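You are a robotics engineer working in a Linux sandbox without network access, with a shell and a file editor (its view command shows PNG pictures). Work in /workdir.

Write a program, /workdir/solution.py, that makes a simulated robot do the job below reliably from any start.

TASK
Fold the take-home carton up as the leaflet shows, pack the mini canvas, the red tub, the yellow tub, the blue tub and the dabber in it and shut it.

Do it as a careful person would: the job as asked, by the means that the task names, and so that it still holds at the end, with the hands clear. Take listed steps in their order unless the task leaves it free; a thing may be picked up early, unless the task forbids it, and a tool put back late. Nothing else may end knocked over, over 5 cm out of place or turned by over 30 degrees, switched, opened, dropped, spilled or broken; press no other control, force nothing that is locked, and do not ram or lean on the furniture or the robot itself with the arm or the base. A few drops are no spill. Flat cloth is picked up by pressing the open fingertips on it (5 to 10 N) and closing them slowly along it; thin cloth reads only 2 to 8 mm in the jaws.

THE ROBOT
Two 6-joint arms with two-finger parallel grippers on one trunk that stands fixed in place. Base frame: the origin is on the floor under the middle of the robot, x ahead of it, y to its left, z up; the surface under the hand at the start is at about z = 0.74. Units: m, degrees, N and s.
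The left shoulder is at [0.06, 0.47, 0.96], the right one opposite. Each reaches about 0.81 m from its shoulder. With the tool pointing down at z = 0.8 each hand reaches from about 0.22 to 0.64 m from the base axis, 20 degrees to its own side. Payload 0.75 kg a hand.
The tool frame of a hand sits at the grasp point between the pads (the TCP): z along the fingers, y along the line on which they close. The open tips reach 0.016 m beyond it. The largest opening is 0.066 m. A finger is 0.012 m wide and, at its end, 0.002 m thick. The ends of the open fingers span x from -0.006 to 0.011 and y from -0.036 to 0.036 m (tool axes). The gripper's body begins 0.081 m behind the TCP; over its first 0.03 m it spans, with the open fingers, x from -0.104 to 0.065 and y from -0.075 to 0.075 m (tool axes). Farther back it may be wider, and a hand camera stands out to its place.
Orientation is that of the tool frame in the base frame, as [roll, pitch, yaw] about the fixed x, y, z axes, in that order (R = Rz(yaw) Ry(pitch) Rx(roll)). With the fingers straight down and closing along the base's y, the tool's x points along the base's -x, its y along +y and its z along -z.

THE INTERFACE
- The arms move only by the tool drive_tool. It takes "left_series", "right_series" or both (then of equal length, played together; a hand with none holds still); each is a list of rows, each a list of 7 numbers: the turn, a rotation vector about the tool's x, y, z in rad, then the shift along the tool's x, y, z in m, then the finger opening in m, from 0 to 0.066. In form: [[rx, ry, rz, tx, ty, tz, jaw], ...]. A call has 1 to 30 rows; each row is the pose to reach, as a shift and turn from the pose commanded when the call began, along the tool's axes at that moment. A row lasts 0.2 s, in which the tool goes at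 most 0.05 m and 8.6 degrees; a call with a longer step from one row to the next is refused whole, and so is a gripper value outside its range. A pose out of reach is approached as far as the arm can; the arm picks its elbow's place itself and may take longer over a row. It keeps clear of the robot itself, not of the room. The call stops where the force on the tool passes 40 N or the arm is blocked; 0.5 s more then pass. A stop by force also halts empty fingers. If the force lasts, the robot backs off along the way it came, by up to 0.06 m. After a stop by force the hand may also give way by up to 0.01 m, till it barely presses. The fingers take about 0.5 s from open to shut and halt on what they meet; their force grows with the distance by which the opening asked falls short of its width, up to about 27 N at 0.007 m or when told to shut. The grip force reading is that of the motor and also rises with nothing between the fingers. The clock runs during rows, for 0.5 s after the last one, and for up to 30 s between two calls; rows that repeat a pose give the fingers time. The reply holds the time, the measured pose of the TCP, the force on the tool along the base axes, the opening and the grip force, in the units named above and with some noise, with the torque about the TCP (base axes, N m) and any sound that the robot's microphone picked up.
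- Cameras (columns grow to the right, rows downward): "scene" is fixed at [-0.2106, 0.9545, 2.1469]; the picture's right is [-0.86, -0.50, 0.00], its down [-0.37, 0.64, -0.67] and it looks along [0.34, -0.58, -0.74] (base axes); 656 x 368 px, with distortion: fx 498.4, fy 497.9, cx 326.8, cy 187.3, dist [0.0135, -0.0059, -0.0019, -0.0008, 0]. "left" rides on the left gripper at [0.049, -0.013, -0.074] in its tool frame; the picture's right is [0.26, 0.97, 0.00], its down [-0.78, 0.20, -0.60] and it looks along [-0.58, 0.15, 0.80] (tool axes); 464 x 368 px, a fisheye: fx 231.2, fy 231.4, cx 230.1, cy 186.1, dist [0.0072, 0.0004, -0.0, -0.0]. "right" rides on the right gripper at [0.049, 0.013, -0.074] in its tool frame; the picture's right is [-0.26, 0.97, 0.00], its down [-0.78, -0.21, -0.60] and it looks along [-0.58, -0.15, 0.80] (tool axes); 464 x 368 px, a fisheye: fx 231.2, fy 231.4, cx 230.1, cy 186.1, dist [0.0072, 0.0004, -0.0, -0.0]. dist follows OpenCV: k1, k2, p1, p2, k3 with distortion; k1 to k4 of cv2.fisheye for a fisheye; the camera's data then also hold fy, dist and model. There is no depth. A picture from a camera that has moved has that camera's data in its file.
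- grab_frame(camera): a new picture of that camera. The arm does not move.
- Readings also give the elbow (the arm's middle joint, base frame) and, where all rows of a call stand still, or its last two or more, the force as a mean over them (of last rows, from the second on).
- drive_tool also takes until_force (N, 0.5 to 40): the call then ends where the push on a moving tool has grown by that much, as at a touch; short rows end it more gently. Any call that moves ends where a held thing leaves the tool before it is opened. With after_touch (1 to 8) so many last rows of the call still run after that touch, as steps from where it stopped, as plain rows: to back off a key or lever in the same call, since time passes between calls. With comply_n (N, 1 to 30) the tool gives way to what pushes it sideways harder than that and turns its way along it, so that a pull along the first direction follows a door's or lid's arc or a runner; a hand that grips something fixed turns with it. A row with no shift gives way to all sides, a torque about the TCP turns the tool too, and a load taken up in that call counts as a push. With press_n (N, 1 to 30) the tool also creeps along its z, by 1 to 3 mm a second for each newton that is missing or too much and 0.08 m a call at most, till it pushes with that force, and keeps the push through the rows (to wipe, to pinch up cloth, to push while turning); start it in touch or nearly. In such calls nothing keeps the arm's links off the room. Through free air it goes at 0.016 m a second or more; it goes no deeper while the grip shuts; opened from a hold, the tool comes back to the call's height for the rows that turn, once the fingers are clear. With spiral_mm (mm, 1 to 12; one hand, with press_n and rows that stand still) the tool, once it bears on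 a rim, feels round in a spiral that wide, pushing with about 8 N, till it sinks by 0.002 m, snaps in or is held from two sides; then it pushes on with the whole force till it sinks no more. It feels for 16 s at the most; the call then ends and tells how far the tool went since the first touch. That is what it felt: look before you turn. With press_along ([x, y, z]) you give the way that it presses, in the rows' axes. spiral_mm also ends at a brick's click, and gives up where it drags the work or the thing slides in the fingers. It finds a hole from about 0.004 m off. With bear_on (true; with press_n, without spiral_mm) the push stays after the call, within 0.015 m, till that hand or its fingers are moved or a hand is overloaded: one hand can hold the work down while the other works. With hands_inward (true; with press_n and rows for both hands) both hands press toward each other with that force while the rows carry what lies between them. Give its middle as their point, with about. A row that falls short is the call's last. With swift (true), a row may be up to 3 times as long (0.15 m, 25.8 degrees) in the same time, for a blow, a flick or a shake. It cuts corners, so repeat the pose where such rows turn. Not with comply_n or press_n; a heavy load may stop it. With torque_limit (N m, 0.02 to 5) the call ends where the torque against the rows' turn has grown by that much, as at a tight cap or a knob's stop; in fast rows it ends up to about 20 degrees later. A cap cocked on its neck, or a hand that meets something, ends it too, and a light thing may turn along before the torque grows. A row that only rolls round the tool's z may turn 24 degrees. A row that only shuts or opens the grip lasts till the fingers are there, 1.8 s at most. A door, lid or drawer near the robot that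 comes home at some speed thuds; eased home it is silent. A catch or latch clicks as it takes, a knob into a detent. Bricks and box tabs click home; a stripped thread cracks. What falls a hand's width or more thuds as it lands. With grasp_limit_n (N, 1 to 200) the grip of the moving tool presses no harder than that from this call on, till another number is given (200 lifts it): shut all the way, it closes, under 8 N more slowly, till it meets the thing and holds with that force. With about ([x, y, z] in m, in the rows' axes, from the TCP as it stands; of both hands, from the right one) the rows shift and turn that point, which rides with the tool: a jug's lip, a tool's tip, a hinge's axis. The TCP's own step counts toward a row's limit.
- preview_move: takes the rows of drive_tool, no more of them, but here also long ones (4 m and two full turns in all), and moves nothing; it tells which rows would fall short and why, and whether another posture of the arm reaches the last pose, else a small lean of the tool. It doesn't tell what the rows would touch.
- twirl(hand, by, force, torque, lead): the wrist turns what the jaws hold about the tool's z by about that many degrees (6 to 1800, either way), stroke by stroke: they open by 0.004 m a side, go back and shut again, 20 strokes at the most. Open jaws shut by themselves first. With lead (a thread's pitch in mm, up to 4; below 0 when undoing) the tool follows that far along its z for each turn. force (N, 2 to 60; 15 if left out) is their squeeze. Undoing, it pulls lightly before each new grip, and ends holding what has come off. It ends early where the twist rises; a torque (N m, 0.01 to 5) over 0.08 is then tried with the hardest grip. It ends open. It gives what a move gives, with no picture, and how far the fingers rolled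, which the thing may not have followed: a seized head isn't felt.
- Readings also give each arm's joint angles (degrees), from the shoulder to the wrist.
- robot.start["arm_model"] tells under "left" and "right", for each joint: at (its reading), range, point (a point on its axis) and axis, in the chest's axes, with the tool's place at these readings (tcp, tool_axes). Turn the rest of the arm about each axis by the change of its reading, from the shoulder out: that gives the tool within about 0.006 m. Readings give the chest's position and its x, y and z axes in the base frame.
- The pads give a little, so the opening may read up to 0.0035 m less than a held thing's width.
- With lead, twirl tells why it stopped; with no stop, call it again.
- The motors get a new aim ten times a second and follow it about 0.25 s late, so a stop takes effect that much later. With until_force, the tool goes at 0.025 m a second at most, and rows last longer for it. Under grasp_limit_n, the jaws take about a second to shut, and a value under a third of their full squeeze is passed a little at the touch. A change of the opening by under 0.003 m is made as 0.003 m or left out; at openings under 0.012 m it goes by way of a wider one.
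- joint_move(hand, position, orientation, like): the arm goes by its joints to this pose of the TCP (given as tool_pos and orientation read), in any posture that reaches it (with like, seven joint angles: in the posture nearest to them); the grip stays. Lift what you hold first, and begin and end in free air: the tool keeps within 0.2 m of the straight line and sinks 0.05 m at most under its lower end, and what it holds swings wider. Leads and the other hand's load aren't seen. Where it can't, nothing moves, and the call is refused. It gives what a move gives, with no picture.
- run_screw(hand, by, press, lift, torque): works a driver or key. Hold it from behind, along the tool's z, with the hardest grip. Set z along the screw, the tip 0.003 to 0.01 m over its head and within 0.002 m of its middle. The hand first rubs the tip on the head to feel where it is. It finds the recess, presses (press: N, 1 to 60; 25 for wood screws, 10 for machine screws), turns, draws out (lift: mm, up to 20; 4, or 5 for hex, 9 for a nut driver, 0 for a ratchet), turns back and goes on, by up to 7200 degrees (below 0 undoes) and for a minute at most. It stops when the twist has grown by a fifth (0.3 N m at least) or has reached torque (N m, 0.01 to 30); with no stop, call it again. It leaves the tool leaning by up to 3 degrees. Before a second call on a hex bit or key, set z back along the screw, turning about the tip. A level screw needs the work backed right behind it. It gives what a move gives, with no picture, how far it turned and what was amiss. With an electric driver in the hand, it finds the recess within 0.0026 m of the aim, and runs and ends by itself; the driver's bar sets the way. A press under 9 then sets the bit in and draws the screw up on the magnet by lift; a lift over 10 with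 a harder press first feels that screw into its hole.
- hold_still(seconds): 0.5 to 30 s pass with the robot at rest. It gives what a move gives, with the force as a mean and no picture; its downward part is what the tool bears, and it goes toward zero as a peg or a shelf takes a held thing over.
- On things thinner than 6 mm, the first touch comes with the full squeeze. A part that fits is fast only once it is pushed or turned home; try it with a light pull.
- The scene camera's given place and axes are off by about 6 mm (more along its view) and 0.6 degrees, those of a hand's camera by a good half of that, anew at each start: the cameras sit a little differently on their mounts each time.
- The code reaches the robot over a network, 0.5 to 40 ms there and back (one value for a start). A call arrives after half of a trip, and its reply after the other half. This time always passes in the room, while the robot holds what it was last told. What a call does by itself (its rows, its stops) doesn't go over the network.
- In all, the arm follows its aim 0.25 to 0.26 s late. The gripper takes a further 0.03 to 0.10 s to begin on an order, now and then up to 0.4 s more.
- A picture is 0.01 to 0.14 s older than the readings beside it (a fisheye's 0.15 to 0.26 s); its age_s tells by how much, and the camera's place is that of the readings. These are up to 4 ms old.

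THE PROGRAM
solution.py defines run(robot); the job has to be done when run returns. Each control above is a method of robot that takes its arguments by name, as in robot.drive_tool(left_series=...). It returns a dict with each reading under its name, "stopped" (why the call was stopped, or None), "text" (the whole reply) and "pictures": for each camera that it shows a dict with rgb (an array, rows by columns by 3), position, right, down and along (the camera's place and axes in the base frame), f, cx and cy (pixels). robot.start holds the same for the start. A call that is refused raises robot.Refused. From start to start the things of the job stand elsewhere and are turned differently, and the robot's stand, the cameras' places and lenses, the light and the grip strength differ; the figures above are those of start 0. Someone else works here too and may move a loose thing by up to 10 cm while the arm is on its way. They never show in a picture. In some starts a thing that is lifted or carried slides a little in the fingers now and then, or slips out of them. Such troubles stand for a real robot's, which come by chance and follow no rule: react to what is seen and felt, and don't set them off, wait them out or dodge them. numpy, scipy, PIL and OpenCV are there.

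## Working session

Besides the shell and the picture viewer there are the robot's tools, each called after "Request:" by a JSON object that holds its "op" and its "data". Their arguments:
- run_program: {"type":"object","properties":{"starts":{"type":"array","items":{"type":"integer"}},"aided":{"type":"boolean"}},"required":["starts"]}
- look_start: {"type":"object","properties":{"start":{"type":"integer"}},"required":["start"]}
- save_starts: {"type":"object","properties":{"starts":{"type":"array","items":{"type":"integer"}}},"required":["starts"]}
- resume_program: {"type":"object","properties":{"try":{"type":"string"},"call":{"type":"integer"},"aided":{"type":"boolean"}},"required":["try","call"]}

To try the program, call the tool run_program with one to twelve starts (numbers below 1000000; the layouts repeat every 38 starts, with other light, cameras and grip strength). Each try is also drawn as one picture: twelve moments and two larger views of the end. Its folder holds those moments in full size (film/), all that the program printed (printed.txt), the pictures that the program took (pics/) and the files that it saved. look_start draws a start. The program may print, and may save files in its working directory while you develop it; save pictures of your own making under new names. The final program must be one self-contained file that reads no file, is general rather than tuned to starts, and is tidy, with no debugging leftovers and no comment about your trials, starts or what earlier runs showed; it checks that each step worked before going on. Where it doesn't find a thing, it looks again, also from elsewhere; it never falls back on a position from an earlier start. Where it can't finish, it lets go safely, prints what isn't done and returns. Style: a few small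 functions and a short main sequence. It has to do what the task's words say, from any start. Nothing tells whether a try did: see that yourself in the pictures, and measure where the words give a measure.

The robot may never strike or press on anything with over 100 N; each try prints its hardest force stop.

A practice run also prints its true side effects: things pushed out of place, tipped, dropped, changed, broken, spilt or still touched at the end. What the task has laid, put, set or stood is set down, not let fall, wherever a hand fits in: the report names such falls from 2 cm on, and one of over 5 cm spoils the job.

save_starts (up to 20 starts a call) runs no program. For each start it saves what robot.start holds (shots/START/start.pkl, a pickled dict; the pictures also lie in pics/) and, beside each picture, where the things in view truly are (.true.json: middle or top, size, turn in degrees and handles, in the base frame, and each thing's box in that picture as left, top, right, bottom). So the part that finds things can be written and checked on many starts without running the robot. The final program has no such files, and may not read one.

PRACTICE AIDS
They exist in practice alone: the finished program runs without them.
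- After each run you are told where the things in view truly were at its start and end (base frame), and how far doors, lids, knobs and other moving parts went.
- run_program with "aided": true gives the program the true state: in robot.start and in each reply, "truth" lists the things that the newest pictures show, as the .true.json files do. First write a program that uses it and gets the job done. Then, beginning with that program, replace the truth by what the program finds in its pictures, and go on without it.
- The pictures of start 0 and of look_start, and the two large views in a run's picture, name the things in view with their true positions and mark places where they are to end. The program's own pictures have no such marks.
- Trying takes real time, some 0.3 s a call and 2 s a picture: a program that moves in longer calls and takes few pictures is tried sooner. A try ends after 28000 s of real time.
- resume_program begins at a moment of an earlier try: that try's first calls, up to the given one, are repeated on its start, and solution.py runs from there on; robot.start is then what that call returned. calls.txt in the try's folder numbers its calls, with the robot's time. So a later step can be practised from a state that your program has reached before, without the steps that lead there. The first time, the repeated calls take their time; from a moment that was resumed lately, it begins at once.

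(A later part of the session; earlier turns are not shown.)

```bash
cd /workdir && cat dev/rig2.py dev/lab1.py dev/h2.py
```

```text
def finger_outline(gap):
    pts, tan = [], []
    for s in (-1, 1):
        d = np.linspace(2, 50, 20); pts.append(np.c_[-1.18 - .346 * d, s * (gap * 500 + .03 + .092 * d), 16 - d]); tan.append(np.tile([-.346 * s, .092, -s], (20, 1)))
        k = np.linspace(.2, .8, 6); pts.append(np.c_[-1.18 + 9.75 * k, s * (gap * 500 + .03) + 0 * k, 16 + 0 * k]); tan.append(np.tile([-s, 0, 0], (6, 1)))
        d = np.linspace(2, 35, 20); pts.append(np.c_[8.57 + .209 * d, s * (gap * 500 + 2.2 + .406 * d), 16 - d]); tan.append(np.tile([-.209 * s, -.406, s], (20, 1)))
    return np.vstack(pts) / 1000, np.vstack(tan)
def fit_mount(c, M0, gap):
    p, t3 = finger_outline(gap); x = np.zeros(6); prior = np.array([.0035] * 3 + [.005] * 3)
    M = lambda x: pose(Rot.from_rotvec(x[3:]).as_matrix() @ M0[:3, :3], M0[:3, 3] + x[:3])
    for W in [25, 15, 8, 4, 3, 2]:
        uv = c.project(p, M(x)); t = c.project(p + t3 * 1e-4, M(x)) - uv; t /= np.linalg.norm(t, axis=1)[:, None]; n = -np.c_[t[:, 1], -t[:, 0]]
        g = cv2.GaussianBlur(np.minimum(c.rgb.max(2), 255 if W < 5 else 110).astype(np.float32), (0, 0), 0.7)
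        s = np.arange(-W - 1, W + 1.01, .5); q = (uv[:, None] + n[:, None] * s[None, :, None]).astype(np.float32)
        pr = cv2.remap(g, q[..., 0], q[..., 1], cv2.INTER_LINEAR); e0 = np.clip(pr[:, 2:] - pr[:, :-2], 0, None); e = e0 * (pr[:, 1:-1] < 170); s = s[1:-1]
        j = (e * np.exp(-.5 * (s / W) ** 2)).argmax(1); w = (e0 * (abs(np.arange(len(s)) - j[:, None]) <= 3)) ** 2
        tgt = uv + n * ((w * s).sum(1) / (w.sum(1) + 1e-9))[:, None]; ok = e.max(1) > 5
        f = lambda x: ((c.project(p, M(x)) - tgt) * n).sum(1)
        for _ in range(6):
            r = f(x); J = np.stack([(f(x + 1e-5 * e) - r) / 1e-5 for e in np.eye(6)], 1)
            sg = max(.5, W / 4); w = ok / (1 + (r / sg) ** 2) / sg ** 2
            x = x - np.linalg.solve(J.T @ (J * w[:, None]) + np.diag(prior ** -2), J.T @ (w * r) + x / prior ** 2)
    return M(x)

STIFFNESS = np.radians([58, 175, 150, 60, 37, 10])
FRICTION = np.array([.2, .85, .5, .6, .35, .75])
SAG = np.array([0, -.25, .1, 0, 0, 0])
OPEN = 0.066

def between(A, B, t):
    return turned(A, turn_between(A, B) * t, (B - A)[:3, 3] * t)

class Upset(Exception):
    """A step did not go as planned."""

class Arm:
    """One arm's readings and commands."""
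    def __init__(s, name, reply):
        s.name = name; s.take(reply)
        s.jaw = OPEN; s.restart()
    def take(s, r):
        h = s.name
        s.read = pose(Rot.from_euler('xyz', r[h + '_orientation'], degrees=True).as_matrix(), r[h + '_tool_pos'])
        s.q = joints_of(h, r); s.force = np.array(r[h + '_wrist_force']); s.gap = r[h + '_finger_gap']; s.grip = r[h + '_grasp_force']
    def restart(s):
        s.command = s.goal = s.read; s.aimed = s.q; s.slack = np.zeros(6); s.trim = np.zeros(6); s.push = np.zeros(3)
    def catch_up(s, share=1., most=2):
        """Adds to the next commands what the arm has fallen short by."""
        J = Belief.arm_jacobian(s.name, s.q)[:, :6] * np.array([.1, .1, .1, 1, 1, 1])[:, None]
        short = np.degrees(np.linalg.solve(J.T @ J + 1e-4 * np.eye(6), J.T @ np.r_[.1 * turn_between(s.read, s.goal), (s.goal - s.read)[:3, 3]]))
        s.trim += np.clip(share * short, -most, most); s.aimed = s.aimed - short
    def order(s, T, push):
        """The pose to command so that the soft arm comes to T while it pushes with this force."""
        q = solve(s.name, T, s.aimed)[0]
        s.slack = np.clip(s.slack + (q - s.aimed) / 0.3, -1, 1); s.aimed = q; s.goal = T; s.push = push
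        J = Belief.arm_jacobian(s.name, q)[:, :6]
        e = J @ np.radians(s.slack * FRICTION + SAG + s.trim + J[3:].T @ push / STIFFNESS)
        return turned(T, e[:3], e[3:])

class Rig:
    def __init__(s, robot):
        s.robot = robot; s.arm = {h: Arm(h, robot.start) for h in HANDS}; s.last = robot.start; s.belief = None
        s.mount = {}
        for h, a in s.arm.items():
            cam = Cam(robot.start['pictures'][h]); s.mount[h] = fit_mount(cam, inv(a.read) @ cam.T, a.gap)
    def take(s, reply):
        s.last = reply
        for h, a in s.arm.items():
            q, F = a.q, a.force; a.take(reply); moved = abs(a.q - q).max(); load = np.linalg.norm(a.force - F) * (moved > 0.15)
            sd = np.radians(abs(a.q - q) * .006 + np.array([.05, .05, .07, .2, .2, .2]) * (min(moved / 3, 1) + load / 15))
            if s.belief: s.belief.loosen(Belief.ARM[h], [*sd, *[min(moved, 30) * 2e-5] * 3])
    def tool(s, h): return s.belief.true_tool(h, s.arm[h].read, s.arm[h].q)
    def wanted(s, h): return s.belief.true_tool(h, s.arm[h].goal, s.arm[h].aimed)
    def as_read(s, h, T, like):
        return s.belief.true_tool(h, T, solve(h, T, like)[0], sign=-1)
    def drive(s, plans, step=0.03, turn=7., **options):
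        """plans: for each hand a list of (true pose, opening, push), of equal lengths; passes through them in even rows."""
        knots = {h: [(s.arm[h].goal, s.arm[h].jaw, s.arm[h].push)] + [(s.as_read(h, T, s.arm[h].aimed), j, np.array(f, float)) for T, j, f in P] for h, P in plans.items()}
        rows = {h: [] for h in plans}
        for k in range(len(next(iter(plans.values())))):
            ends = {h: P[k:k + 2] for h, P in knots.items()}
            n = max(max(np.linalg.norm((b[0] - a[0])[:3, 3]) / step, np.degrees(np.linalg.norm(turn_between(a[0], b[0]))) / turn) for a, b in ends.values())
            n = max(1, int(np.ceil(n)))
            for t in np.arange(1, n + 1) / n:
                for h, (a, b) in ends.items():
                    rows[h].append((s.arm[h].order(between(a[0], b[0], t), a[2] + (b[2] - a[2]) * t), a[1] + (b[1] - a[1]) * t))
        s.send(rows, **options)
    def send(s, rows, **options):
        limit = 3 if options.get('swift') else 1; even = {h: [] for h in rows}
        for k in range(len(next(iter(rows.values())))):
            ends = {h: (r[k - 1][0] if k else s.arm[h].command, *r[k]) for h, r in rows.items()}
            n = int(max(max(np.linalg.norm((b - a)[:3, 3]) / .049, np.linalg.norm(turn_between(a, b)) / .148) for a, b, _ in ends.values()) / limit) + 1
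            for h, (a, b, jaw) in ends.items(): even[h] += [(between(a, b, (i + 1) / n), jaw) for i in range(n)]
        for k in range(0, len(next(iter(even.values()))), 30):
            series = {}
            for h, r in even.items():
                a = s.arm[h]; local = [(inv(a.command) @ T, jaw) for T, jaw in r[k:k + 30]]
                series[h + '_series'] = [[float(v) for v in (*Rot.from_matrix(D[:3, :3]).as_rotvec(), *D[:3, 3], np.clip(jaw, 0, OPEN))] for D, jaw in local]
                a.command, a.jaw = r[k:k + 30][-1]
            s.take(s.robot.drive_tool(**series, **options))
            if s.last['stopped']:
                for h, a in s.arm.items():
                    if h in rows or np.linalg.norm(a.force) < 12 < np.linalg.norm(a.push): a.restart()
                raise Upset(s.last['stopped'])
    def travel(s, goals, jaws=None):
        """Up, across and down through free air."""
        for h in HANDS:
            near = h not in goals and any(room(h, s.wanted(h), [], [balls(k, T)]) < 25 for k, T in goals.items())
            if near and not s.arm[h].push.any(): goals = {**goals, h: PARK[h]}
        starts = {h: s.wanted(h) for h in goals}; card = np.einsum('nij,nj->ni', s.belief.frames()[E_PANEL, :3], np.c_[E_POINT, np.ones(len(E_POINT))])
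        def above(h, T):
            line = np.linspace(apply(starts[h], TIP), apply(goals[h], TIP), 12); near = np.linalg.norm(card[:, None, :2] - line[:, :2], axis=2).min(1) < 0.07
            return raised(T, max(0, card[near, 2].max(initial=0.795) + 0.035 - apply(T, TIP)[2]) * 1000)
        far = any(np.linalg.norm((T - starts[h])[:2, 3]) > 0.02 or np.linalg.norm(turn_between(T, starts[h])) > 0.6 for h, T in goals.items())
        s.swing(*([{h: above(h, T) for h, T in poses.items()} for poses in (starts, goals)] if far else []), goals, jaws=jaws)
    def go(s, h, T=None, jaw=None, push=(0, 0, 0), **options):
        return s.drive({h: [(s.wanted(h) if T is None else T, s.arm[h].jaw if jaw is None else jaw, push)]}, **options)
    def swing(s, *stops, jaws=None):
        """Quick moves through free air, turning as the joints would."""
        plans = {h: [] for h in stops[0]}; last = {h: s.wanted(h) for h in plans}
        for k, goals in enumerate(stops):
            ends = {h: (last[h], T, solve(h, last[h])[0], solve(h, T)[0]) for h, T in goals.items()}; last = goals
            n = int(np.ceil(max(max(abs(q1 - q0).max() / 18, np.linalg.norm((B - A)[:3, 3]) / .07, np.linalg.norm(turn_between(A, B)) / .3) for A, B, q0, q1 in ends.values()) - 0.05))
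            for h, (A, B, q0, q1) in ends.items():
                s.arm[h].trim[:] = 0; jaw = (jaws or {}).get(h, s.arm[h].jaw) if k or len(stops) == 1 else s.arm[h].jaw
                plans[h] += [(pose((chain(h, q0 + (q1 - q0) * t)[0] if t < 1 else B)[:3, :3], (A + (B - A) * t)[:3, 3]), jaw, (0, 0, 0)) for t in np.arange(1, n + 1) / max(n, 1)]
        if any(plans.values()): s.drive(plans, step=.1, turn=22, swift=True)
    def settle(s, goals, within=0.001, tries=2):
        """Brings hands that are in free air exactly to these poses."""
        for _ in range(tries):
            plans = {}
            for h, T in goals.items():
                a = s.arm[h]; now = s.tool(h)
                if np.linalg.norm(apply(T, TIP) - apply(now, TIP)) < within and np.linalg.norm(turn_between(now, T)) < 15 * within: continue
                a.catch_up(); plans[h] = [(T, a.jaw, a.push)]
            if not plans: return
            s.drive(plans)
    def look(s, h):
        time.sleep(0.25)
        reply = s.robot.grab_frame(camera=h); pic = reply['pictures'][h]; a = s.arm[h]
        if h + '_tool_pos' in reply: s.take(reply)
        share, found = s.belief.update(pic, h, a.read, a.q, s.mount[h])
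        if found > 0.5: s.belief.accept()
        return pic, share, found

TIP = np.array([0.0037, 0, 0.016])
def tip(side=0, gap=0.): return TIP + [0, side * gap / 2, 0]
import builtins, pickle
np.set_printoptions(suppress=True,linewidth=200)
SIM=globals().get('SIM')
if not SIM:
    _LOG=open('log.txt','w')
    def print(*a): builtins.print(*a,file=_LOG); _LOG.flush()
NICE={'left side':'sideL','right side':'sideR','left front ear':'fearL','right front ear':'fearR','left back ear':'bearL','right back ear':'bearR','front wall':'front','wall top':'top','inner wall':'inner','back wall':'back','lid':'lid','lid flap':'flap','left lid wing':'wingL','right lid wing':'wingR'}
class Lab(Rig):
    def __init__(s,robot):
        s.truth={}; s.log=[]; s.moves=[]; s.fresh=set(); super().__init__(robot); s.note(robot.start)
        t=s.truth['carton']; s.belief=Belief(pose(rot(Z,t['yaw']),[*t['centre'][:2],TABLE_Z])); s.aid()
    def note(s,r):
        if r.get('truth'): s.fresh=set()
        for t in r.get('truth') or []:
            n=t['name'].replace('take-home ','').replace('carton ',''); n=NICE.get(n,n); s.truth[n]=t; s.fresh.add(n)
    def take(s,r):
        super().take(r); s.note(r)
        extra=[l for l in r['text'].split('\n') if l and not l.startswith(('left_','right_','clock','chest','stops so far','left joints','right joints'))]
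        if extra or r['stopped']:
            m=' '.join(extra or [r['stopped']]).replace(', approached as far as the arm can','').replace('(the readings are from after the stop)','').replace('the commanded pose is now the measured one','')[:150]; key=''.join(c for c in m if c.isalpha())
            if key!=s.__dict__.get('moan'): print('   !!',s.robot.n,m)
            s.moan=key
    def aid(s,sd=1.):
        """Takes the carton's place and angles from the truth."""
        B=s.belief
        if 'carton' in s.fresh:
            t=s.truth['carton']; B.C0=pose(rot(Z,t['yaw']),[*t['centre'][:2],TABLE_Z]); k=np.radians(t['tilt']+.15)
            for i,d in enumerate([k,k,.006,.0005,.0005,k*.08]): B.reset(i,0,d)
        for n in HINGES:
            if n in s.fresh: B.expect(n,s.truth[n]['now'],sd)
    def see(s,h,tag='',aid=True):
        if aid and not SIM: s.note(s.robot.grab_frame(camera=h)) if False else None
        if aid: s.aid()
        before=pickle.dumps(s.belief); pic,share,found=s.look(h); a=s.arm[h]
        if aid and found>.5: pass
        if not SIM: s.log.append(dict(tag=tag,cam=h,pic=pic,read=a.read,q=a.q,mount=s.mount[h],truth={n:s.truth[n] for n in s.fresh},belief=before,n=s.robot.n)); pickle.dump(s.log,open('log.pkl','wb'))
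        J=Belief.arm_jacobian(h,a.q); e=J@s.belief.x[Belief.ARM[h]]
        msg=f' see {h} {tag} {found:.2f} err {np.degrees(e[:3]).round(1)} {(e[3:]*1000).round(1)}'
        if SIM: msg+=f' off by {((apply(inv(s.belief.carton())@s.tool(h),TIP)-apply(inv(SIM.body("base"))@SIM.body(h),TIP))*1000).round(1)}'
        print(msg)
    def pick(s,*opts):
        s.rng=s.__dict__.get('rng') or np.random.default_rng(int(s.mount['left'][0,3]*1e7)); return [o[s.rng.integers(len(o))] for o in opts]
    def snap(s,cam,tag=''):
        r=s.robot.grab_frame(camera=cam); s.note(r)
        if not SIM: s.log.append(dict(tag=tag,cam=cam,pic=r['pictures'][cam])); pickle.dump(s.log,open('log.pkl','wb'))
    def state(s,tag,*hands,view=None):
        t=s.truth['carton']; C=pose(rot(Z,t['yaw']),[*t['centre'][:2],TABLE_Z]); out=f"#{s.robot.n} {tag} t={s.last['clock']:.1f}"
        said=s.__dict__.setdefault('said',{})
        for h in hands:
            a=s.arm[h]
            if h!=hands[0]: out+=f' | hold {np.linalg.norm(a.force):.0f}'; continue
            out+=f" | {h[0]} {(apply(inv(C)@s.tool(h),TIP)*1000).round(0)} e{(C[:3,:3].T@(a.read-a.goal)[:3,3]*1000).round(0)} F{(C[:3,:3].T@a.force).round(0)} gap {a.gap*1000:.1f}/{a.grip:.0f}"
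        out+=' | '+' '.join(f"{n}={s.truth[n]['now']:.0f}" for n in HINGES if n in s.fresh and abs(s.truth[n]['now']-said.get(n,0))>1.6)+f" | {t['centre']} {t['yaw']} {t['tilt']}"
        said.update({n:s.truth[n]['now'] for n in HINGES if n in s.fresh and abs(s.truth[n]['now']-said.get(n,0))>1.6})
        print(out.replace('. ',' ').replace('.]',']').replace('  ',' ').replace('[ ','['))
        if SIM:
            print('      ',' '.join(w for w in SIM.touch().split() if not (len(hands)>1 and w.startswith(hands[1][0]+':') and ('>base' in w or '>lid' in w))),*[f'q{h[0]}{s.arm[h].q.round(0).astype(int).tolist()}' for h in hands if abs(s.arm[h].q[4])<15 or s.arm[h].q[1]>64 or abs(s.arm[h].q[[3,5]]).max()>165],SIM.hits or ''); SIM.hits={}
            if view is not False and not OPT.get('noview'): SIM.view(**{**VIEW,**OPT.get('view',{}),**(view or {})},tag=tag)
VIEW=dict(az=-100,el=15,width=.45)
class Counted:
    """Counts calls and keeps the rig's state before each, for resuming."""
    def __init__(s,robot,n=0): s._r=robot; s.n=n; s.start=robot.start; s.Refused=robot.Refused; s.rig=None; s.states={}
    def keep(s):
        if s.rig: s.states[s.n]=pickle.dumps(_plain(s.rig))
    def save(s): pickle.dump(s.states,open('states.pkl','wb'))
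    def __getattr__(s,name):
        def call(**kw):
            s.n+=1; return getattr(s._r,name)(**kw)
        return call
def _plain(g):
    d={k:v for k,v in g.__dict__.items() if k not in('robot','log','arm','belief','last')}
    d['last']={k:v for k,v in g.last.items() if k!='pictures'}; d['arm']={h:a.__dict__ for h,a in g.arm.items()}
    d['belief']={k:v for k,v in g.belief.__dict__.items() if k not in('debug','fit')}
    return d
Belief.__reduce__=lambda s:(dict,([(k,v) for k,v in s.__dict__.items() if k not in('debug','fit')],))
def _revive(cls,d): o=cls.__new__(cls); o.__dict__.update(d); return o
def mark(g,tag):
    g.robot.keep(); print(f'== mark {g.robot.n} {tag}')
    if not SIM: g.robot.save()
def run(robot):
    st=globals().get('RESUME'); r=Counted(robot,st[0] if st else 0)
    if st and st[1]:
        d=pickle.loads(st[1]); g=_revive(Lab,d); g.arm={h:_revive(Arm,a) for h,a in d['arm'].items()}; g.belief=_revive(Belief,d['belief']); g.robot=r; g.log=[]
    elif st:
        g=Lab.__new__(Lab); g.truth={}; g.log=[]; g.fresh=set(); g.robot=r; g.arm={h:Arm(h,robot.start) for h in HANDS}; g.last=robot.start; g.mount={h:np.array(m) for h,m in st[2].items()}
        g.note(r.grab_frame(camera='scene')); g.belief=Belief(np.eye(4)); g.aid()
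    else: g=Lab(r)
    r.rig=g
    try: main(g)
    except Exception:
        import traceback; print(traceback.format_exc())
    mark(g,'end'); return g
def place(g,x,y,tol=.015):
    for _ in range(2):
        C=g.belief.carton()
        if not OPT.get('fixed') and (np.hypot(C[0,3]-x,C[1,3]-y)>tol or abs(C[1,0])>.1): slide(g,pose(np.eye(3),[x,y,TABLE_Z])); g.aid()
def main(g):
    A=lambda n:g.belief.angles()[n]
    def do(tag,done,op,at=None,tries=3):
        for k in range(tries):
            if done(): break
            if at: place(g,*at)
            op(); g.aid(); mark(g,tag)
        assert done(),tag
        if OPT.get('upto')==tag: raise KeyboardInterrupt
    NEAR,FAR,LID=(.405,-.07),(.37,-.06),(.385,-.11)
    try:
        if not hasattr(g,'begun'): g.begun=1; g.swing(PARK)
        if A('fearL')<30:
            do('scoopL',lambda:A('sideL')>38,lambda:scoop(g,'sideL','right',[-20,-40,-60,0],('sideL',[-20,0,20,40],115)),NEAR)
            do('sideL',lambda:A('sideL')>70,lambda:lay(g,'sideL','right',[-40,-60],148,('sideL',[40,20,60,0],91)),(*NEAR,.025))
            do('rockR',lambda:A('sideR')>10,lambda:rock(g,'sideR','right',-55,('sideR',[75],-16),55),(*NEAR,.03))
            do('scoopR',lambda:A('sideR')>38,lambda:scoop(g,'sideR','right',[-60,-40],('sideR',[40,20,60,0],91)),FAR)
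            do('sideR',lambda:A('sideR')>70,lambda:lay(g,'sideR','right',[-40,-60],148,('sideR',[40,20,60,0],91)),(*FAR,.025))
        for n,hand,at in (('fearR','right',(*FAR,.025)),('bearR','left',FAR),('fearL','right',(.41,-.07)),('bearL','left',(.41,-.07,.025))):
            do(n,lambda:A(n)>65,lambda:fold_ear(g,n,hand),at,2)
        OPT['log']=1
        do('lip',lambda:A('front')>8,lambda:rock(g,'front','left',45,('front',[0],-22),48,.6),None,2)
        do('front',lambda:A('inner')>75,lambda:roll_front(g,'right'),None,1)
        OPT['log']=OPT.get('wl',0)
        for n in ('wingR','wingL','flap'):
            do('scoop'+n,lambda:A(n)>38,lambda:scoop(g,n,'left',*(([0,-30,30],(n,[0,-20,20],135)) if n=='flap' else ([215,235],(n,[195,175,155],110)))),(*LID,.02))
            do(n,lambda:A(n)>75,lambda:lay(g,n,'left',*(([0,-30,30],172,(n,[0,-20,20],150)) if n=='flap' else ([240,255,270],170,(n,[200,180,160],100)))),(*LID,.025),2)
        OPT['log']=1
        do('back',lambda:A('back')>30,lambda:raise_back(g,lift_lid(g)),None,1)
        shut(g); mark(g,'shut')
        g.robot.hold_still(seconds=3); g.swing(PARK); SIM or g.snap('scene'); g.snap('left'); g.snap('right'); g.state('end','left')
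    except KeyboardInterrupt: pass
```

```bash
cd /workdir && cat sim/sim.py sim/states.py sim/go.py sim/batch.py dev/i3.py dev/i1.py dev/i0.py dev/i2.py
```

```text
"""Local stand-in for the robot and the carton (development only)."""
import mujoco, numpy as np, cv2, copy, pickle
from scipy.spatial.transform import Rotation as Rot, Slerp
import types
K=types.ModuleType('K')
for f in ('core0','cam0','model0','kin0'): exec(open('/workdir/dev/'+f+'.py').read(),K.__dict__)
pose,inv,apply,rot,HANDS=K.pose,K.inv,K.apply,K.rot,K.HANDS
S=lambda a:' '.join('%.6g'%x for x in np.ravel(a))
def quat(R): return Rot.from_matrix(R).as_quat()[[3,0,1,2]]
NAME={'sideL':'left side','sideR':'right side','fearL':'left front ear','fearR':'right front ear','bearL':'left back ear','bearR':'right back ear','front':'front wall','top':'wall top','inner':'inner wall','back':'back wall','lid':'lid','flap':'lid flap','wingL':'left lid wing','wingR':'right lid wing'}
LEN={'side':187,'fear':43,'bear':43,'fron':187,'top':180,'inne':180,'back':184,'lid':173,'flap':163,'wing':171}
DEF=dict(mu_f=.9,mu_t=.45,mu_c=.5,M0=.15,ear=1,limit=172,neg=-100,lid_latch=0,setk=.52,kp=[58,175,150,60,37,10.4],fr=[.2,2.6,1.3,.6,.25,.13],sag=.76,off=0.,edge=.28,C=(.40,-.08,0.),seed=0,items=None,boards=None)
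LIM=np.array([[-175,175],[-104,70],[2,178],[-175,175],[-105,126],[-175,175]])
def xml(P):
    A=[];B=[];act=[];eq=[];ex=[]
    for s,n in((1,'p'),(-1,'m')):
        v=[(x,s*y,z) for z,xs,ys in((16,(-1.2,8.6),(0,2.2)),(-60,(-27.5,24.5),(7,33))) for x in xs for y in ys]
        A.append(f'<mesh name="f{n}" vertex="{S(np.array(v)/1000)}"/>')
    for h in HANDS:
        ct,ca=(2,1|4|8) if h=='left' else (4,1|2|8)
        def g(name,body,rgb='.25 .25 .28',mu=.5): return f'<geom name="{h}:{name}" {body} contype="{ct}" conaffinity="{ca}" rgba="{rgb} 1" priority="2" friction="{mu} .002 .0001" mass="0"/>'
        def box(name,x,y,z,rgb='.3 .3 .33'):
            b=np.array([x,y,z])/1000; return g(name,f'type="box" pos="{S(b.mean(1))}" size="{S(abs(b[:,1]-b[:,0])/2)}"',rgb)
        I=lambda m,p='0 0 0',i=1e-3:f'<inertial pos="{p}" mass="{m}" diaginertia="{i} {i} {i}"/>'
        def J(i,ax): return f'<joint name="{h}{i}" axis="{ax}" damping="{P["kp"][i]*.1}" armature="{[.1,.395,.383,.14,.02,.01][i]}" frictionloss="{P["fr"][i]}" solreffriction=".004 1" solimpfriction=".99 .999 .001"/>'
        col='.45 .2 .2' if h=='right' else '.2 .25 .5'
        fing=''.join(f'<body name="{h}f{n}" gravcomp="1">{I(.05,i=1e-5)}<joint name="{h}f{n}" type="slide" axis="0 {s} 0" range="-.0005 .0331" armature=".2" damping="150"/>{g("finger"+n,f"""type="mesh" mesh="f{n}" """,col,P["mu_f"])}{box("root"+n,(-25,22),(s*7,s*30),(-81,-60))}</body>' for s,n in((1,'p'),(-1,'m')))
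        B.append(f'''<body pos="{S(K.SHOULDER[h])}" gravcomp="1">{I(.5)}{J(0,"0 0 1")}
<body gravcomp="1">{I(.8,".02 0 .2",.007)}{J(1,"0 1 0")}{g("upper",'type="capsule" size=".028" fromto="0 0 0 0 0 .3"')}
<body pos=".06 0 .3" gravcomp="1">{I(.3,".1 0 0")}{J(2,"0 1 0")}{g("fore",'type="capsule" size=".028" fromto="0 0 0 .3 0 0"')}
<body pos=".2 0 0" gravcomp="1">{I(.4,".05 0 0")}{J(3,"1 0 0")}
<body pos=".1 0 0" gravcomp="1">{I(.12,".04 0 0",1e-4)}{J(4,"0 1 0")}
<body gravcomp="1">{I(.6,".1 0 0")}{J(5,"1 0 0")}
<body name="{h}" pos="{K.HAND} 0 0" quat="{S(quat(K.TOOL))}">
{box("rail",(-20,20),(-75,75),(-103,-81))}{box("motor",(-35,15),(-16,16),(-140,-95))}{box("housing",(-104,-45),(-28,28),(-142,-98))}{box("fisheye",(20,65),(-28,28),(-99,-76),".1 .4 .1")}
{g("wrist",'type="capsule" size=".03" fromto="0 0 -.14 0 0 -.2"')}{fing}</body></body></body></body></body></body></body>''')
        act+= [f'<position joint="{h}{i}" kp="{P["kp"][i]}"/>' for i in range(6)]+[f'<position joint="{h}fp" kp="15400" forcelimited="true" forcerange="-54 54"/>']
        eq.append(f'<joint joint1="{h}fp" joint2="{h}fm" solref=".004 1" solimp=".999 .9999 .001"/>')
    def panel(n):
        par,hp,ax,o=K.PANELS[n]
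        box=lambda a,b,c,d:np.array([(a,c),(b,c),(b,d),(a,d)])/1000
        if n=='inner': polys=[np.array([(-89.7,-151.5),(89.7,-151.5),(86.6,-196.1),(-86.6,-196.1)])/1000]+[np.array([(k*32.5,-196),(k*35,-200.9),(k*66,-200.9),(k*68.5,-196)])/1000 for k in(-1,1)]
        elif n=='base': polys=[box(-91.5,91.5,-87.3,96.5),box(-91.5,91.5,-96.5,-92.1),box(-32,32,-92.1,-87.3),box(-91.5,-69.5,-92.1,-87.3),box(69.5,91.5,-92.1,-87.3)]
        else: polys=[o]
        t=f'<body name="{n}" '+(f'pos="{P["C"][0]} {P["C"][1]} .74" quat="{S(quat(rot([0,0,1],P["C"][2])))}"><freejoint name="base"/>' if par is None else
           f'><joint name="{n}" pos="{S(hp)}" axis="{S(ax)}" range="{P["neg"]} {100 if n in("top","inner") and P.get("stiff_top") else P["limit"]}" armature="3e-5" damping=".004" stiffness="1" frictionloss="{.012*LEN[n[:4]]/187}" solreflimit=".004 1" solimplimit=".99 .999 .001"/>')
        for k,o in enumerate(polys):
            A.append(f'<mesh name="{n}{k}" vertex="{S([(x,y,z) for x,y in o for z in (0,K.CARD)])}"/>')
            t+=f'<geom name="{n}{"."*k}" type="mesh" mesh="{n}{k}" density="170" contype="1" conaffinity="15" rgba=".95 .93 .88 1" friction="{P["mu_c"]} .002 .0001"/>'
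        return t+''.join(panel(c) for c,p in K.PANELS.items() if p[0]==n)+'</body>'
    B.append(panel('base'))
    for a,b in(('front','inner'),('base','top')): ex.append(f'<exclude body1="{a}" body2="{b}"/>')
    for name,(x,y,yaw) in (P['items'] or {}).items():
        sh='type="cylinder" size=".018 .01"' if 'tub' in name else 'type="box" size=".035 .025 .008"' if 'canvas' in name else 'type="box" size=".045 .0085 .0085"'
        B.append(f'<body name="{name}" pos="{x} {y} .7565" quat="{S(quat(rot([0,0,1],yaw)))}"><freejoint/><geom name="{name}" {sh} mass=".02" contype="1" conaffinity="15" rgba=".8 .5 .1 1" friction=".5"/></body>')
    W=''.join(f'<geom name="board{k}" type="box" size=".045 .12 .003" pos="{x} {y} .743" quat="{S(quat(rot([0,0,1],yaw)))}" contype="8" conaffinity="7" rgba=".5 .3 .15 1"/>' for k,(x,y,yaw) in enumerate(P['boards'] or []))
    return f'''<mujoco><option timestep=".002" cone="elliptic" impratio="10" integrator="implicitfast" noslip_iterations="0"><flag multiccd="enable"/></option>
<default><geom solref=".008 1" solimp=".995 .999 .0005" condim="3"/></default><asset>{"".join(A)}</asset><worldbody>
<geom name="table" type="box" pos="{P["edge"]+.5} 0 .72" size=".5 .8 .02" contype="8" conaffinity="7" priority="1" friction="{P["mu_t"]} .002 .0001" rgba=".5 .65 .58 1"/>
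<geom name="platform" type="box" pos="0 0 .79" size=".18 .6 .04" contype="8" conaffinity="7" rgba=".35 .35 .35 1"/>{W}
{"".join(B)}</worldbody><contact>{"".join(ex)}</contact><equality>{"".join(eq)}</equality><actuator>{"".join(act)}</actuator></mujoco>'''
class Refused(Exception): pass
class Sim:
    Refused=Refused; is_sim=True
    def __init__(s,**kw):
        s.P=P={**DEF,**kw}; s.m=m=mujoco.MjModel.from_xml_string(xml(P)); s.d=d=mujoco.MjData(m)
        s.rng=np.random.default_rng(P['seed'])
        s.off={h:s.rng.normal(size=6)*[.35,.35,.5,1.2,1.2,1.2]*P['off'] for h in HANDS}
        s.qa={h:m.joint(h+'0').qposadr[0] for h in HANDS}; s.va={h:m.joint(h+'0').dofadr[0] for h in HANDS}; s.ua={'left':0,'right':7}
        s.names=[n for n in K.PANELS if n!='base']; s.ca=np.array([m.joint(n).qposadr[0] for n in s.names]); s.cj=np.array([m.joint(n).id for n in s.names])
        s.My=np.array([P['M0']*LEN[n[:4]]/187*(P['ear'] if 'ear' in n else 1) for n in s.names])
        s.hi=np.full(14,14.); s.lo=np.full(14,-14.); s.rest=np.zeros(14); s.latched=False
        s.cmd={};s.q={};s.jaw={};s.limit={h:27. for h in HANDS}
        for h,p in(('left',[.33,.11,.98]),('right',[.40,-.23,.98])): s.place(h,pose(K.down(),p),.066)
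        s.queue=[]; s.hits={}; s.frames=[]; s.watch=None; s.peak=0
        s.crease(); mujoco.mj_forward(m,d); s.wait(.1); s.start=s.reply(None)
    def place(s,h,T,jaw):
        q=K.solve(h,T)[0]; s.cmd[h]=T; s.q[h]=q; s.jaw[h]=jaw; a=s.qa[h]
        s.d.qpos[a:a+6]=s.mj(h,q); s.d.qpos[a+6:a+8]=jaw/2; s.d.ctrl[s.ua[h]:s.ua[h]+7]=[*s.mj(h,q),jaw/2]; s.queue=[]
    def setfold(s,ang):
        for n,a in ang.items():
            i=s.names.index(n); s.d.qpos[s.ca[i]]=np.radians(a); s.rest[i]=min(a,46) if a==90 else a
            if a>0: s.hi[i]=s.rest[i]/.6+14
            else: s.lo[i]=a/.6-14
        s.crease(); mujoco.mj_forward(s.m,s.d)
    def mj(s,h,q): return np.radians(q+s.off[h]-[0,0,90,0,0,0])
    def joints(s,h): return np.degrees(s.d.qpos[s.qa[h]:s.qa[h]+6])-s.off[h]+[0,0,90,0,0,0]
    def ang(s): return dict(zip(s.names,np.degrees(s.d.qpos[s.ca])))
    def crease(s):
        th=np.degrees(s.d.qpos[s.ca]); s.hi=np.maximum(s.hi,th); s.lo=np.minimum(s.lo,th)
        up=.6*(th-14); dn=.6*(th+14)
        s.rest=np.where(th>s.rest,np.maximum(s.rest,np.where(th>14,up,th-14)),np.minimum(s.rest,np.where(th<-14,dn,th+28-14*(th<0))))
        span=np.where(th>s.rest,np.maximum(14,np.maximum(th-s.rest,np.where(s.rest>0,s.rest/.6+14-s.rest,14))),np.maximum(14,np.maximum(s.rest-th,np.where(s.rest<0,-s.rest/.6+14+s.rest,28))))
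        stiff=s.My/np.radians(span); rest=s.rest.copy()
        i=[s.names.index(n) for n in('front','top','inner')]
        if not s.latched and abs(th[i[0]]-90)<6 and abs(th[i].sum()-270)<3 and th[i[0]]+th[i[1]]>170: s.latched=True; s.click=True
        if s.latched: rest[i]=90; stiff[i]=[10,3,3]
        s.m.jnt_stiffness[s.cj]=stiff; s.m.qpos_spring[s.ca]=np.radians(rest)
    def body(s,n): b=s.d.body(n); return pose(b.xmat.reshape(3,3),b.xpos)
    def wrench(s,h):
        q=s.joints(h); T,P,A=K.chain(h,q); J=np.vstack([np.cross(A,T[:3,3]-P).T,A.T]); u=s.ua[h]
        tau=s.d.actuator_force[u:u+6]+s.d.qfrc_applied[s.va[h]:s.va[h]+6]*.5-np.array(s.P['kp'])*.1*s.d.qvel[s.va[h]:s.va[h]+6]
        W=np.diag([1,1,1,.02,.02,.02]); Jt=J.T@W
        return -W@np.linalg.solve(Jt.T@Jt+2e-3*np.eye(6),Jt.T@tau)
    def contacts(s):
        out={}; f=np.zeros(6)
        for i,c in enumerate(s.d.contact):
            mujoco.mj_contactForce(s.m,s.d,i,f); a,b=s.m.geom(c.geom1).name.rstrip('.'),s.m.geom(c.geom2).name.rstrip('.')
            F=c.frame.reshape(3,3).T@f[:3]
            if ':' in b and ':' not in a: a,b,F=b,a,-F
            out[a,b]=out.get((a,b),0)+F
        return out
    def touch(s):
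        R=s.body('base')[:3,:3]
        return ' '.join(f'{a[0]+a[a.index(":"):] if ":" in a else a}>{b}{(R.T@F).round(0).astype(int).tolist()}'.replace(', ',',').replace('finger','') for (a,b),F in s.contacts().items() if np.linalg.norm(F)>.6 and 'table' not in (a,b) or (':' in a and np.linalg.norm(F)>.6))
    def tick(s):
        """0.02 s"""
        s.queue.append({h:np.r_[s.mj(h,s.q[h]),s.jaw[h]/2-(.004 if s.jaw[h]<=0 else 0)] for h in HANDS})
        if len(s.queue)>7:
            c=s.queue.pop(0)
            for h in HANDS:
                u=s.ua[h]; s.d.ctrl[u:u+7]=c[h]; s.m.actuator_forcerange[u+6]=[-2*s.limit[h]-.1,54]
                s.d.qfrc_applied[s.va[h]+1]=s.P['sag']
        for k in range(2): s.crease(); mujoco.mj_step(s.m,s.d,5)
        s.n=getattr(s,'n',0)+1
        if s.n%5==0:
            for (a,b),F in s.contacts().items():
                if ':' in a and ('finger' not in a or ':' in b or b=='platform'): s.hits[a,b]=max(s.hits.get((a,b),0),round(np.linalg.norm(F),1))
            if s.watch: s.watch(s)
    def wait(s,t):
        for _ in range(round(t/.02)): s.tick()
    def truth(s):
        C=s.body('base'); out=[dict(name='take-home carton',centre=apply(C,[0,0,.0014]).round(3).tolist(),yaw=round(float(np.degrees(np.arctan2(C[1,0],C[0,0])))),tilt=round(float(np.degrees(np.arccos(min(1,C[2,2]))))))]
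        return out+[dict(name='take-home carton '+NAME[n],now=round(float(a),1)) for n,a in s.ang().items()]
    def reply(s,stopped,text=''):
        r=dict(stopped=stopped,text=text,clock=round(s.d.time,2),pictures={},truth=s.truth())
        if getattr(s,'click',False): r['text']+='\nsound: a click'; s.click=False
        for h in HANDS:
            q=s.joints(h); T=K.chain(h,q)[0]; w=s.wrench(h); a=s.qa[h]; qq=q*([-1,1,1,-1,1,-1] if h=='left' else 1)
            r.update({h+'_tool_pos':T[:3,3].round(4).tolist(),h+'_orientation':Rot.from_matrix(T[:3,:3]).as_euler('xyz',degrees=True).round(1).tolist(),h+'_wrist_force':w[:3].round(1).tolist(),h+'_ft_torque':w[3:].round(2).tolist(),
              h+'_finger_gap':round(max(0,s.d.qpos[a+6]+s.d.qpos[a+7]),4),h+'_grasp_force':round(max(0,-s.d.actuator_force[s.ua[h]+6]/2),1),h+'_joint angles':np.insert(qq,2,0).round(1).tolist()})
        return r
    def ik(s,h,T):
        q,L=K.solve(h,T,s.q[h]); bad=(q<LIM[:,0])|(q>LIM[:,1])
        if L>.604: return None,'too far'
        if bad.any(): return None,f'joint {bad.argmax()} at its end {q.round(0)}'
        if abs(q-s.q[h]).max()>25: return None,f'posture {s.q[h].round(0)} {q.round(0)}'
        return q,''
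    def drive_tool(s,left_series=None,right_series=None,until_force=None,grasp_limit_n=None,swift=False,**kw):
        assert not kw,kw
        ser={h:np.array(x) for h,x in(('left',left_series),('right',right_series)) if x is not None}; n=len(next(iter(ser.values())))
        if not 1<=n<=30 or any(len(x)!=n for x in ser.values()): raise Refused('rows')
        path={h:[s.cmd[h]]+[s.cmd[h]@pose(Rot.from_rotvec(r[:3]).as_matrix(),r[3:6]) for r in x] for h,x in ser.items()}
        k=3 if swift else 1
        for h,P in path.items():
            if (ser[h][:,6]<0).any() or (ser[h][:,6]>.066).any(): raise Refused('jaw')
            for a,b in zip(P,P[1:]):
                D=inv(a)@b; rv=np.degrees(Rot.from_matrix(D[:3,:3]).as_rotvec())
                if np.linalg.norm(D[:3,3])>.05*k or np.linalg.norm(rv)>(24 if np.linalg.norm(rv[:2])<.01 else 8.6*k): raise Refused(f'long step {D[:3,3]} {rv}')
            if grasp_limit_n: s.limit[h]=min(27.,grasp_limit_n)
        F0={h:s.wrench(h)[:3] for h in ser}; stopped=None; text=''
        for i in range(n):
            D={h:inv(P[i])@P[i+1] for h,P in path.items()}; steps=10
            if until_force: steps=max(10,int(max(np.linalg.norm(x[:3,3]) for x in D.values())/.025/.02))
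            j0=dict(s.jaw); rv={h:Rot.from_matrix(x[:3,:3]).as_rotvec() for h,x in D.items()}
            for t in np.arange(1,steps+1)/steps:
                for h in ser:
                    T=path[h][i]@pose(Rot.from_rotvec(rv[h]*t).as_matrix(),D[h][:3,3]*t); q,why=s.ik(h,T)
                    if q is None:
                        text=text or f'{h} hand out of reach: row {i+1} {why}'
                        q=s.q[h]+np.clip(np.clip(K.solve(h,T,s.q[h])[0],LIM[:,0],LIM[:,1])-s.q[h],-3,3)
                    s.q[h]=q; s.cmd[h]=T; s.jaw[h]=ser[h][i,6]
                s.tick()
                if s.n%2==0:
                    for h in ser:
                        F=s.wrench(h)[:3]; d=path[h][i+1][:3,3]-path[h][i][:3,3]; s.peak=max(s.peak,np.linalg.norm(F))
                        if np.linalg.norm(F)>40 and np.linalg.norm(F)>np.linalg.norm(F0[h]): stopped='force'
                        if until_force and np.linalg.norm(d)>1e-6 and -(F-F0[h])@d/np.linalg.norm(d)>until_force: stopped='touch'
                if stopped: break
            if stopped: break
            if all(np.allclose(x,np.eye(4),atol=1e-7) for x in D.values()) and any(j0[h]!=s.jaw[h] for h in ser): s.wait(.4)
        if stopped:
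            for h in ser: s.q[h]=s.joints(h); s.cmd[h]=K.chain(h,s.q[h])[0]
        s.wait(.5); return s.reply(stopped,text)
    def hold_still(s,seconds): s.wait(seconds); return s.reply(None)
    def picture(s,h):
        if not hasattr(Sim,'PIC'):
            Sim.PIC=pickle.load(open('/workdir/shots/3/start.pkl','rb'))['pictures']; x,y=np.meshgrid(np.arange(464),np.arange(368))
            Sim.RAY={k:K.Cam(Sim.PIC[k]).ray(np.c_[x.ravel(),y.ravel()]) for k in HANDS}
        sg=1 if h=='left' else -1
        M=pose(Rot.from_matrix(np.array([[.26*sg,.97,0],[-.78,.205*sg,-.6],[-.58,.15*sg,.8]]).T).as_matrix(),[.049,-.013*sg,-.074])
        E=s.body(h)@M; rays=Sim.RAY[h]@E[:3,:3].T; gid,dist,nrm=s.cast(E[:3,3],rays,(h+':fisheye',h+':rail','platform'))
        im=s.m.geom_rgba[gid,:3].copy(); im[gid<0]=.6
        for i in np.unique(gid[gid>=0]):
            n=s.m.geom(i).name; j=np.flatnonzero(gid==i)
            if ':' in n: im[j]=.17
            n=n.rstrip('.')
            if n in K.PANELS:
                F=s.body(n); p=apply(inv(F),E[:3,3]+rays[j]*dist[j,None]); im[j[abs(nrm[j]@F[:3,2])<.5]]=[.4,.3,.2]
                if n!='base':
                    _,hp,ax,_=K.PANELS[n]; im[j[abs((p-hp)@np.cross(ax,[0,0,1]))<.001]]*=.88
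        im=(im*(.6+.38*abs(nrm@K.unit([.3,.2,.9])))[:,None]).reshape(368,464,3)*255
        im=(cv2.GaussianBlur(im,(0,0),.8)+s.rng.normal(size=im.shape)*2).clip(0,255).astype(np.uint8)
        E=K.chain(h,s.joints(h))[0]@M
        return dict(Sim.PIC[h],rgb=im,position=E[:3,3],right=E[:3,0],down=E[:3,1],along=E[:3,2])
    def grab_frame(s,camera): return dict(s.reply(None),pictures={camera:s.picture(camera)})
    def state(s):
        keep={k:copy.deepcopy(v) for k,v in s.__dict__.items() if k not in('m','d','watch','frames')}
        return keep,s.d.qpos.copy(),s.d.qvel.copy(),s.d.ctrl.copy(),s.d.time
    def restore(s,st):
        s.__dict__.update(copy.deepcopy(st[0])); s.d.qpos[:],s.d.qvel[:],s.d.ctrl[:],s.d.time=st[1:]; s.crease(); mujoco.mj_forward(s.m,s.d)
    def hulls(s):
        from scipy.spatial import ConvexHull
        H=[]; ring=np.c_[np.cos(np.arange(12)*np.pi/6),np.sin(np.arange(12)*np.pi/6)]
        for i in range(s.m.ngeom):
            t,z=s.m.geom_type[i],s.m.geom_size[i]
            if t==7: k=s.m.geom_dataid[i]; v=s.m.mesh_vert[s.m.mesh_vertadr[k]:][:s.m.mesh_vertnum[k]]
            elif t==6: v=np.array([(a,b,c) for a in(-1,1) for b in(-1,1) for c in(-1,1)])*z
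            else: v=np.array([(*(r*z[0]*k),e*(z[1]+(z[0]*l if t==3 else 0))) for r in ring for e in(-1,1) for k,l in(((1,0),(.6,.8)) if t==3 else((1,0),))])
            H.append(np.unique(ConvexHull(v).equations.round(6),axis=0))
        return H
    def cast(s,eye,rays,hide=('platform',)):
        if not hasattr(Sim,'H') or len(Sim.H)!=s.m.ngeom: Sim.H=s.hulls()
        n=len(rays); gid=np.full(n,-1); dist=np.full(n,9.); nrm=np.zeros((n,3))
        for i,E in enumerate(Sim.H):
            if any(k in s.m.geom(i).name for k in hide): continue
            c=s.d.geom_xpos[i]-eye; R=s.d.geom_xmat[i].reshape(3,3); b=rays@c
            j=np.flatnonzero(c@c-b*b<s.m.geom_rbound[i]**2); N=E[:,:3]@R.T
            den=rays[j]@N.T; den[den==0]=1e-12; t=(N@c-E[:,3])/den
            tin=np.where(den<0,t,-9); k=tin.argmax(1); tin=tin.max(1); ok=(tin<np.where(den>0,t,9).min(1))&(tin>0)&(tin<dist[j])
            j=j[ok]; gid[j]=i; dist[j]=tin[ok]; nrm[j]=N[k[ok]]
        return gid,dist,nrm
    def view(s,az=200,el=30,at=(0,0,30),width=.5,size=(320,240),tag=''):
        C=s.body('base'); c=C[:3,3]+np.array(at)/1000; d=-rot([0,0,1],az)@rot([0,1,0],-el)@[1,0,0]
        r=K.unit(np.cross(d,[0,0,1])); dn=np.cross(d,r); W,H=size; D=1.2
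        x,y=np.meshgrid(np.arange(W)-W/2,np.arange(H)-H/2); rays=d*D+(x[...,None]*r+y[...,None]*dn)*width/W
        rays=(rays/np.linalg.norm(rays,axis=-1,keepdims=True)).reshape(-1,3)
        gid,dist,nrm=s.cast(c-d*D,rays,('platform','upper'))
        im=(s.m.geom_rgba[gid,:3]*(.55+.3*abs(nrm@K.unit([.3,.5,.8]))+.25*abs(nrm@d))[:,None]).clip(0,1); im[gid<0]=.85
        im=im.reshape(H,W,3); G=gid.reshape(H,W); e=(G!=np.roll(G,1,0))|(G!=np.roll(G,1,1)); im[e]*=.55
        im=np.ascontiguousarray((im[...,::-1]*255).astype(np.uint8)); cv2.putText(im,tag,(3,12),0,.42,(0,0,200),1)
        s.frames.append(im); return im
    def sheet(s,cols=4,fn='/workdir/scratch/a.png'):
        ims=list(s.frames)
        while len(ims)%cols: ims.append(ims[0]*0)
        cv2.imwrite(fn,np.vstack([np.hstack(ims[i:i+cols]) for i in range(0,len(ims),cols)]))
if __name__=='__main__':
    import time; t=time.time(); s=Sim(); print(time.time()-t, s.m.body_subtreemass[s.m.body('base').id]); t=time.time(); s.wait(2); print(time.time()-t)
    print(s.reply(None)); t=time.time(); s.view(width=.9); s.setfold({n:90 for n in s.names if n not in('lid',)}); s.view(az=-60,width=.9); print(time.time()-t); s.wait(1); print(s.ang(),s.touch()); s.view(az=-60); s.sheet(3)
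EARS=dict(sideL=75,sideR=75,fearL=98,fearR=98,bearL=98,bearR=98)
EARS2=dict(sideL=66,sideR=66,fearL=85,fearR=85,bearL=85,bearR=85)
def E(S,e=85,**k): return dict(sideL=S,sideR=S,fearL=e,fearR=e,bearL=e,bearR=e,**k)
def TRAY(**k): return dict(sideL=89,sideR=89,fearL=89,fearR=89,bearL=89,bearR=89,front=90,top=90,inner=90,**k)
def PRE(**k): return dict(sideL=88,sideR=89,fearL=85,fearR=86,bearL=85,bearR=85,front=14,**k)
def CAM(S=94,e=-40,**k): return dict(sideL=S,sideR=S,fearL=e,fearR=e,bearL=e,bearR=e,**k)
"""python3 sim/go.py file.py ['kw=..'] : runs main() of dev/file in the local model"""
import sys,time as _t; sys.path.insert(0,'/workdir/sim')
from sim import *
from states import *
PARTS=('geo1','cam0','model0','kin0','track0','rig2')
def load(files,**kw):
    ns={}; fold=kw.pop('fold',None); opts=kw.pop('opts',{})
    s=Sim(**kw)
    if fold: s.setfold(fold); s.wait(.1)
    s.start=s.reply(None); s.start['pictures']={h:s.picture(h) for h in HANDS}; ns['SIM']=s; ns['OPT']=opts
    for f in [*PARTS,'lab1',*files]:
        fn='/workdir/dev/'+f.replace('.py','')+'.py'; exec(compile(open(fn).read(),fn,'exec'),ns)
    class T:
        sleep=staticmethod(s.wait)
    ns['time']=T
    return s,ns
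if __name__=='__main__':
    kw=eval('dict(%s)'%(sys.argv[2] if len(sys.argv)>2 else '')); cols=kw.pop('cols',4); t=_t.time()
    s,ns=load(sys.argv[1].split(','),**kw); ns['run'](s)
    if s.frames: s.sheet(cols)
    print('wall',round(_t.time()-t,1),'peak',round(s.peak))
"""python3 sim/batch.py files 'base kw' 'var1' 'var2' ... ; prints lines matching GREP for each"""
import sys,io,os,re,contextlib,time; sys.path.insert(0,'/workdir/sim')
os.environ['OMP_NUM_THREADS']=os.environ['OPENBLAS_NUM_THREADS']='1'
from multiprocessing import Pool
from go import *
import cv2; cv2.setNumThreads(1)
def one(a):
    k,var=a; kw={**eval('dict(%s)'%sys.argv[2]),**eval('dict(%s)'%var)}; kw.pop('cols',0); out=io.StringIO()
    opts=dict(kw.pop('opts',{}),**kw.pop('o',{}),noview=1)
    with contextlib.redirect_stdout(out):
        s,ns=load(sys.argv[1].split(','),opts=opts,**kw); ns['run'](s)
    open(f'/workdir/scratch/batch{k}.txt','w').write(out.getvalue())
    C=s.body('base'); pat=os.environ.get('GREP','^[A-Z]{3}|Error|!!')
    lines=[l[:int(os.environ.get('W',150))] for l in out.getvalue().split('\n') if re.search(pat,l)]
    return f'--{k} {var}: t={s.d.time:.0f} at {C[:2,3].round(3)} {np.degrees(np.arctan2(C[1,0],C[0,0])):.0f} peak {s.peak:.0f} '+' '.join(f'{n}={a:.0f}' for n,a in s.ang().items() if abs(a)>1.5)+''.join('\n   '+l for l in lines)
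if __name__=='__main__':
    with Pool(2) as p:
        for r in p.imap(one,list(enumerate(sys.argv[3:]))): print(r,flush=True)
def main(g):
    g.swing(PARK); OPT['log']=OPT.get('log',1); roll_front(g,'right')
def place(g,x,y,tol=.015):
    for _ in range(2):
        C=g.belief.carton()
        if not OPT.get('fixed') and (np.hypot(C[0,3]-x,C[1,3]-y)>tol or abs(C[1,0])>.1): slide(g,pose(np.eye(3),[x,y,TABLE_Z])); g.aid()
def main(g):
    A=lambda n:g.belief.angles()[n]
    g.swing(PARK); place(g,.39,-.08,.02)
    for n,edge,hand,al,hold in (('sideR','sideL','right',[-30,-50,-10],('sideR',[75,55],-16)),('wingR','wingL','left',[270,250],('wingR',[175,190],-12))):
        for k in range(2):
            f,sh=g.pick((4.5,6.5),(.2,.8))
            tip_up(g,n,edge,hand,al,hold,37,sh,f); g.aid()
            if A(n)>5: break
def main(g):
    g.swing(PARK); slide(g,pose(np.eye(3),[.39,-.08,TABLE_Z]))
def main(g):
    g.swing(PARK)
    for n in OPT.get('ears',('fearR','bearR','fearL','bearL')):
        fold_ear(g,n,'right' if n[0]=='f' else 'left'); g.aid(); print('EAR',n,g.truth[n]['now'],g.truth['carton'])
```

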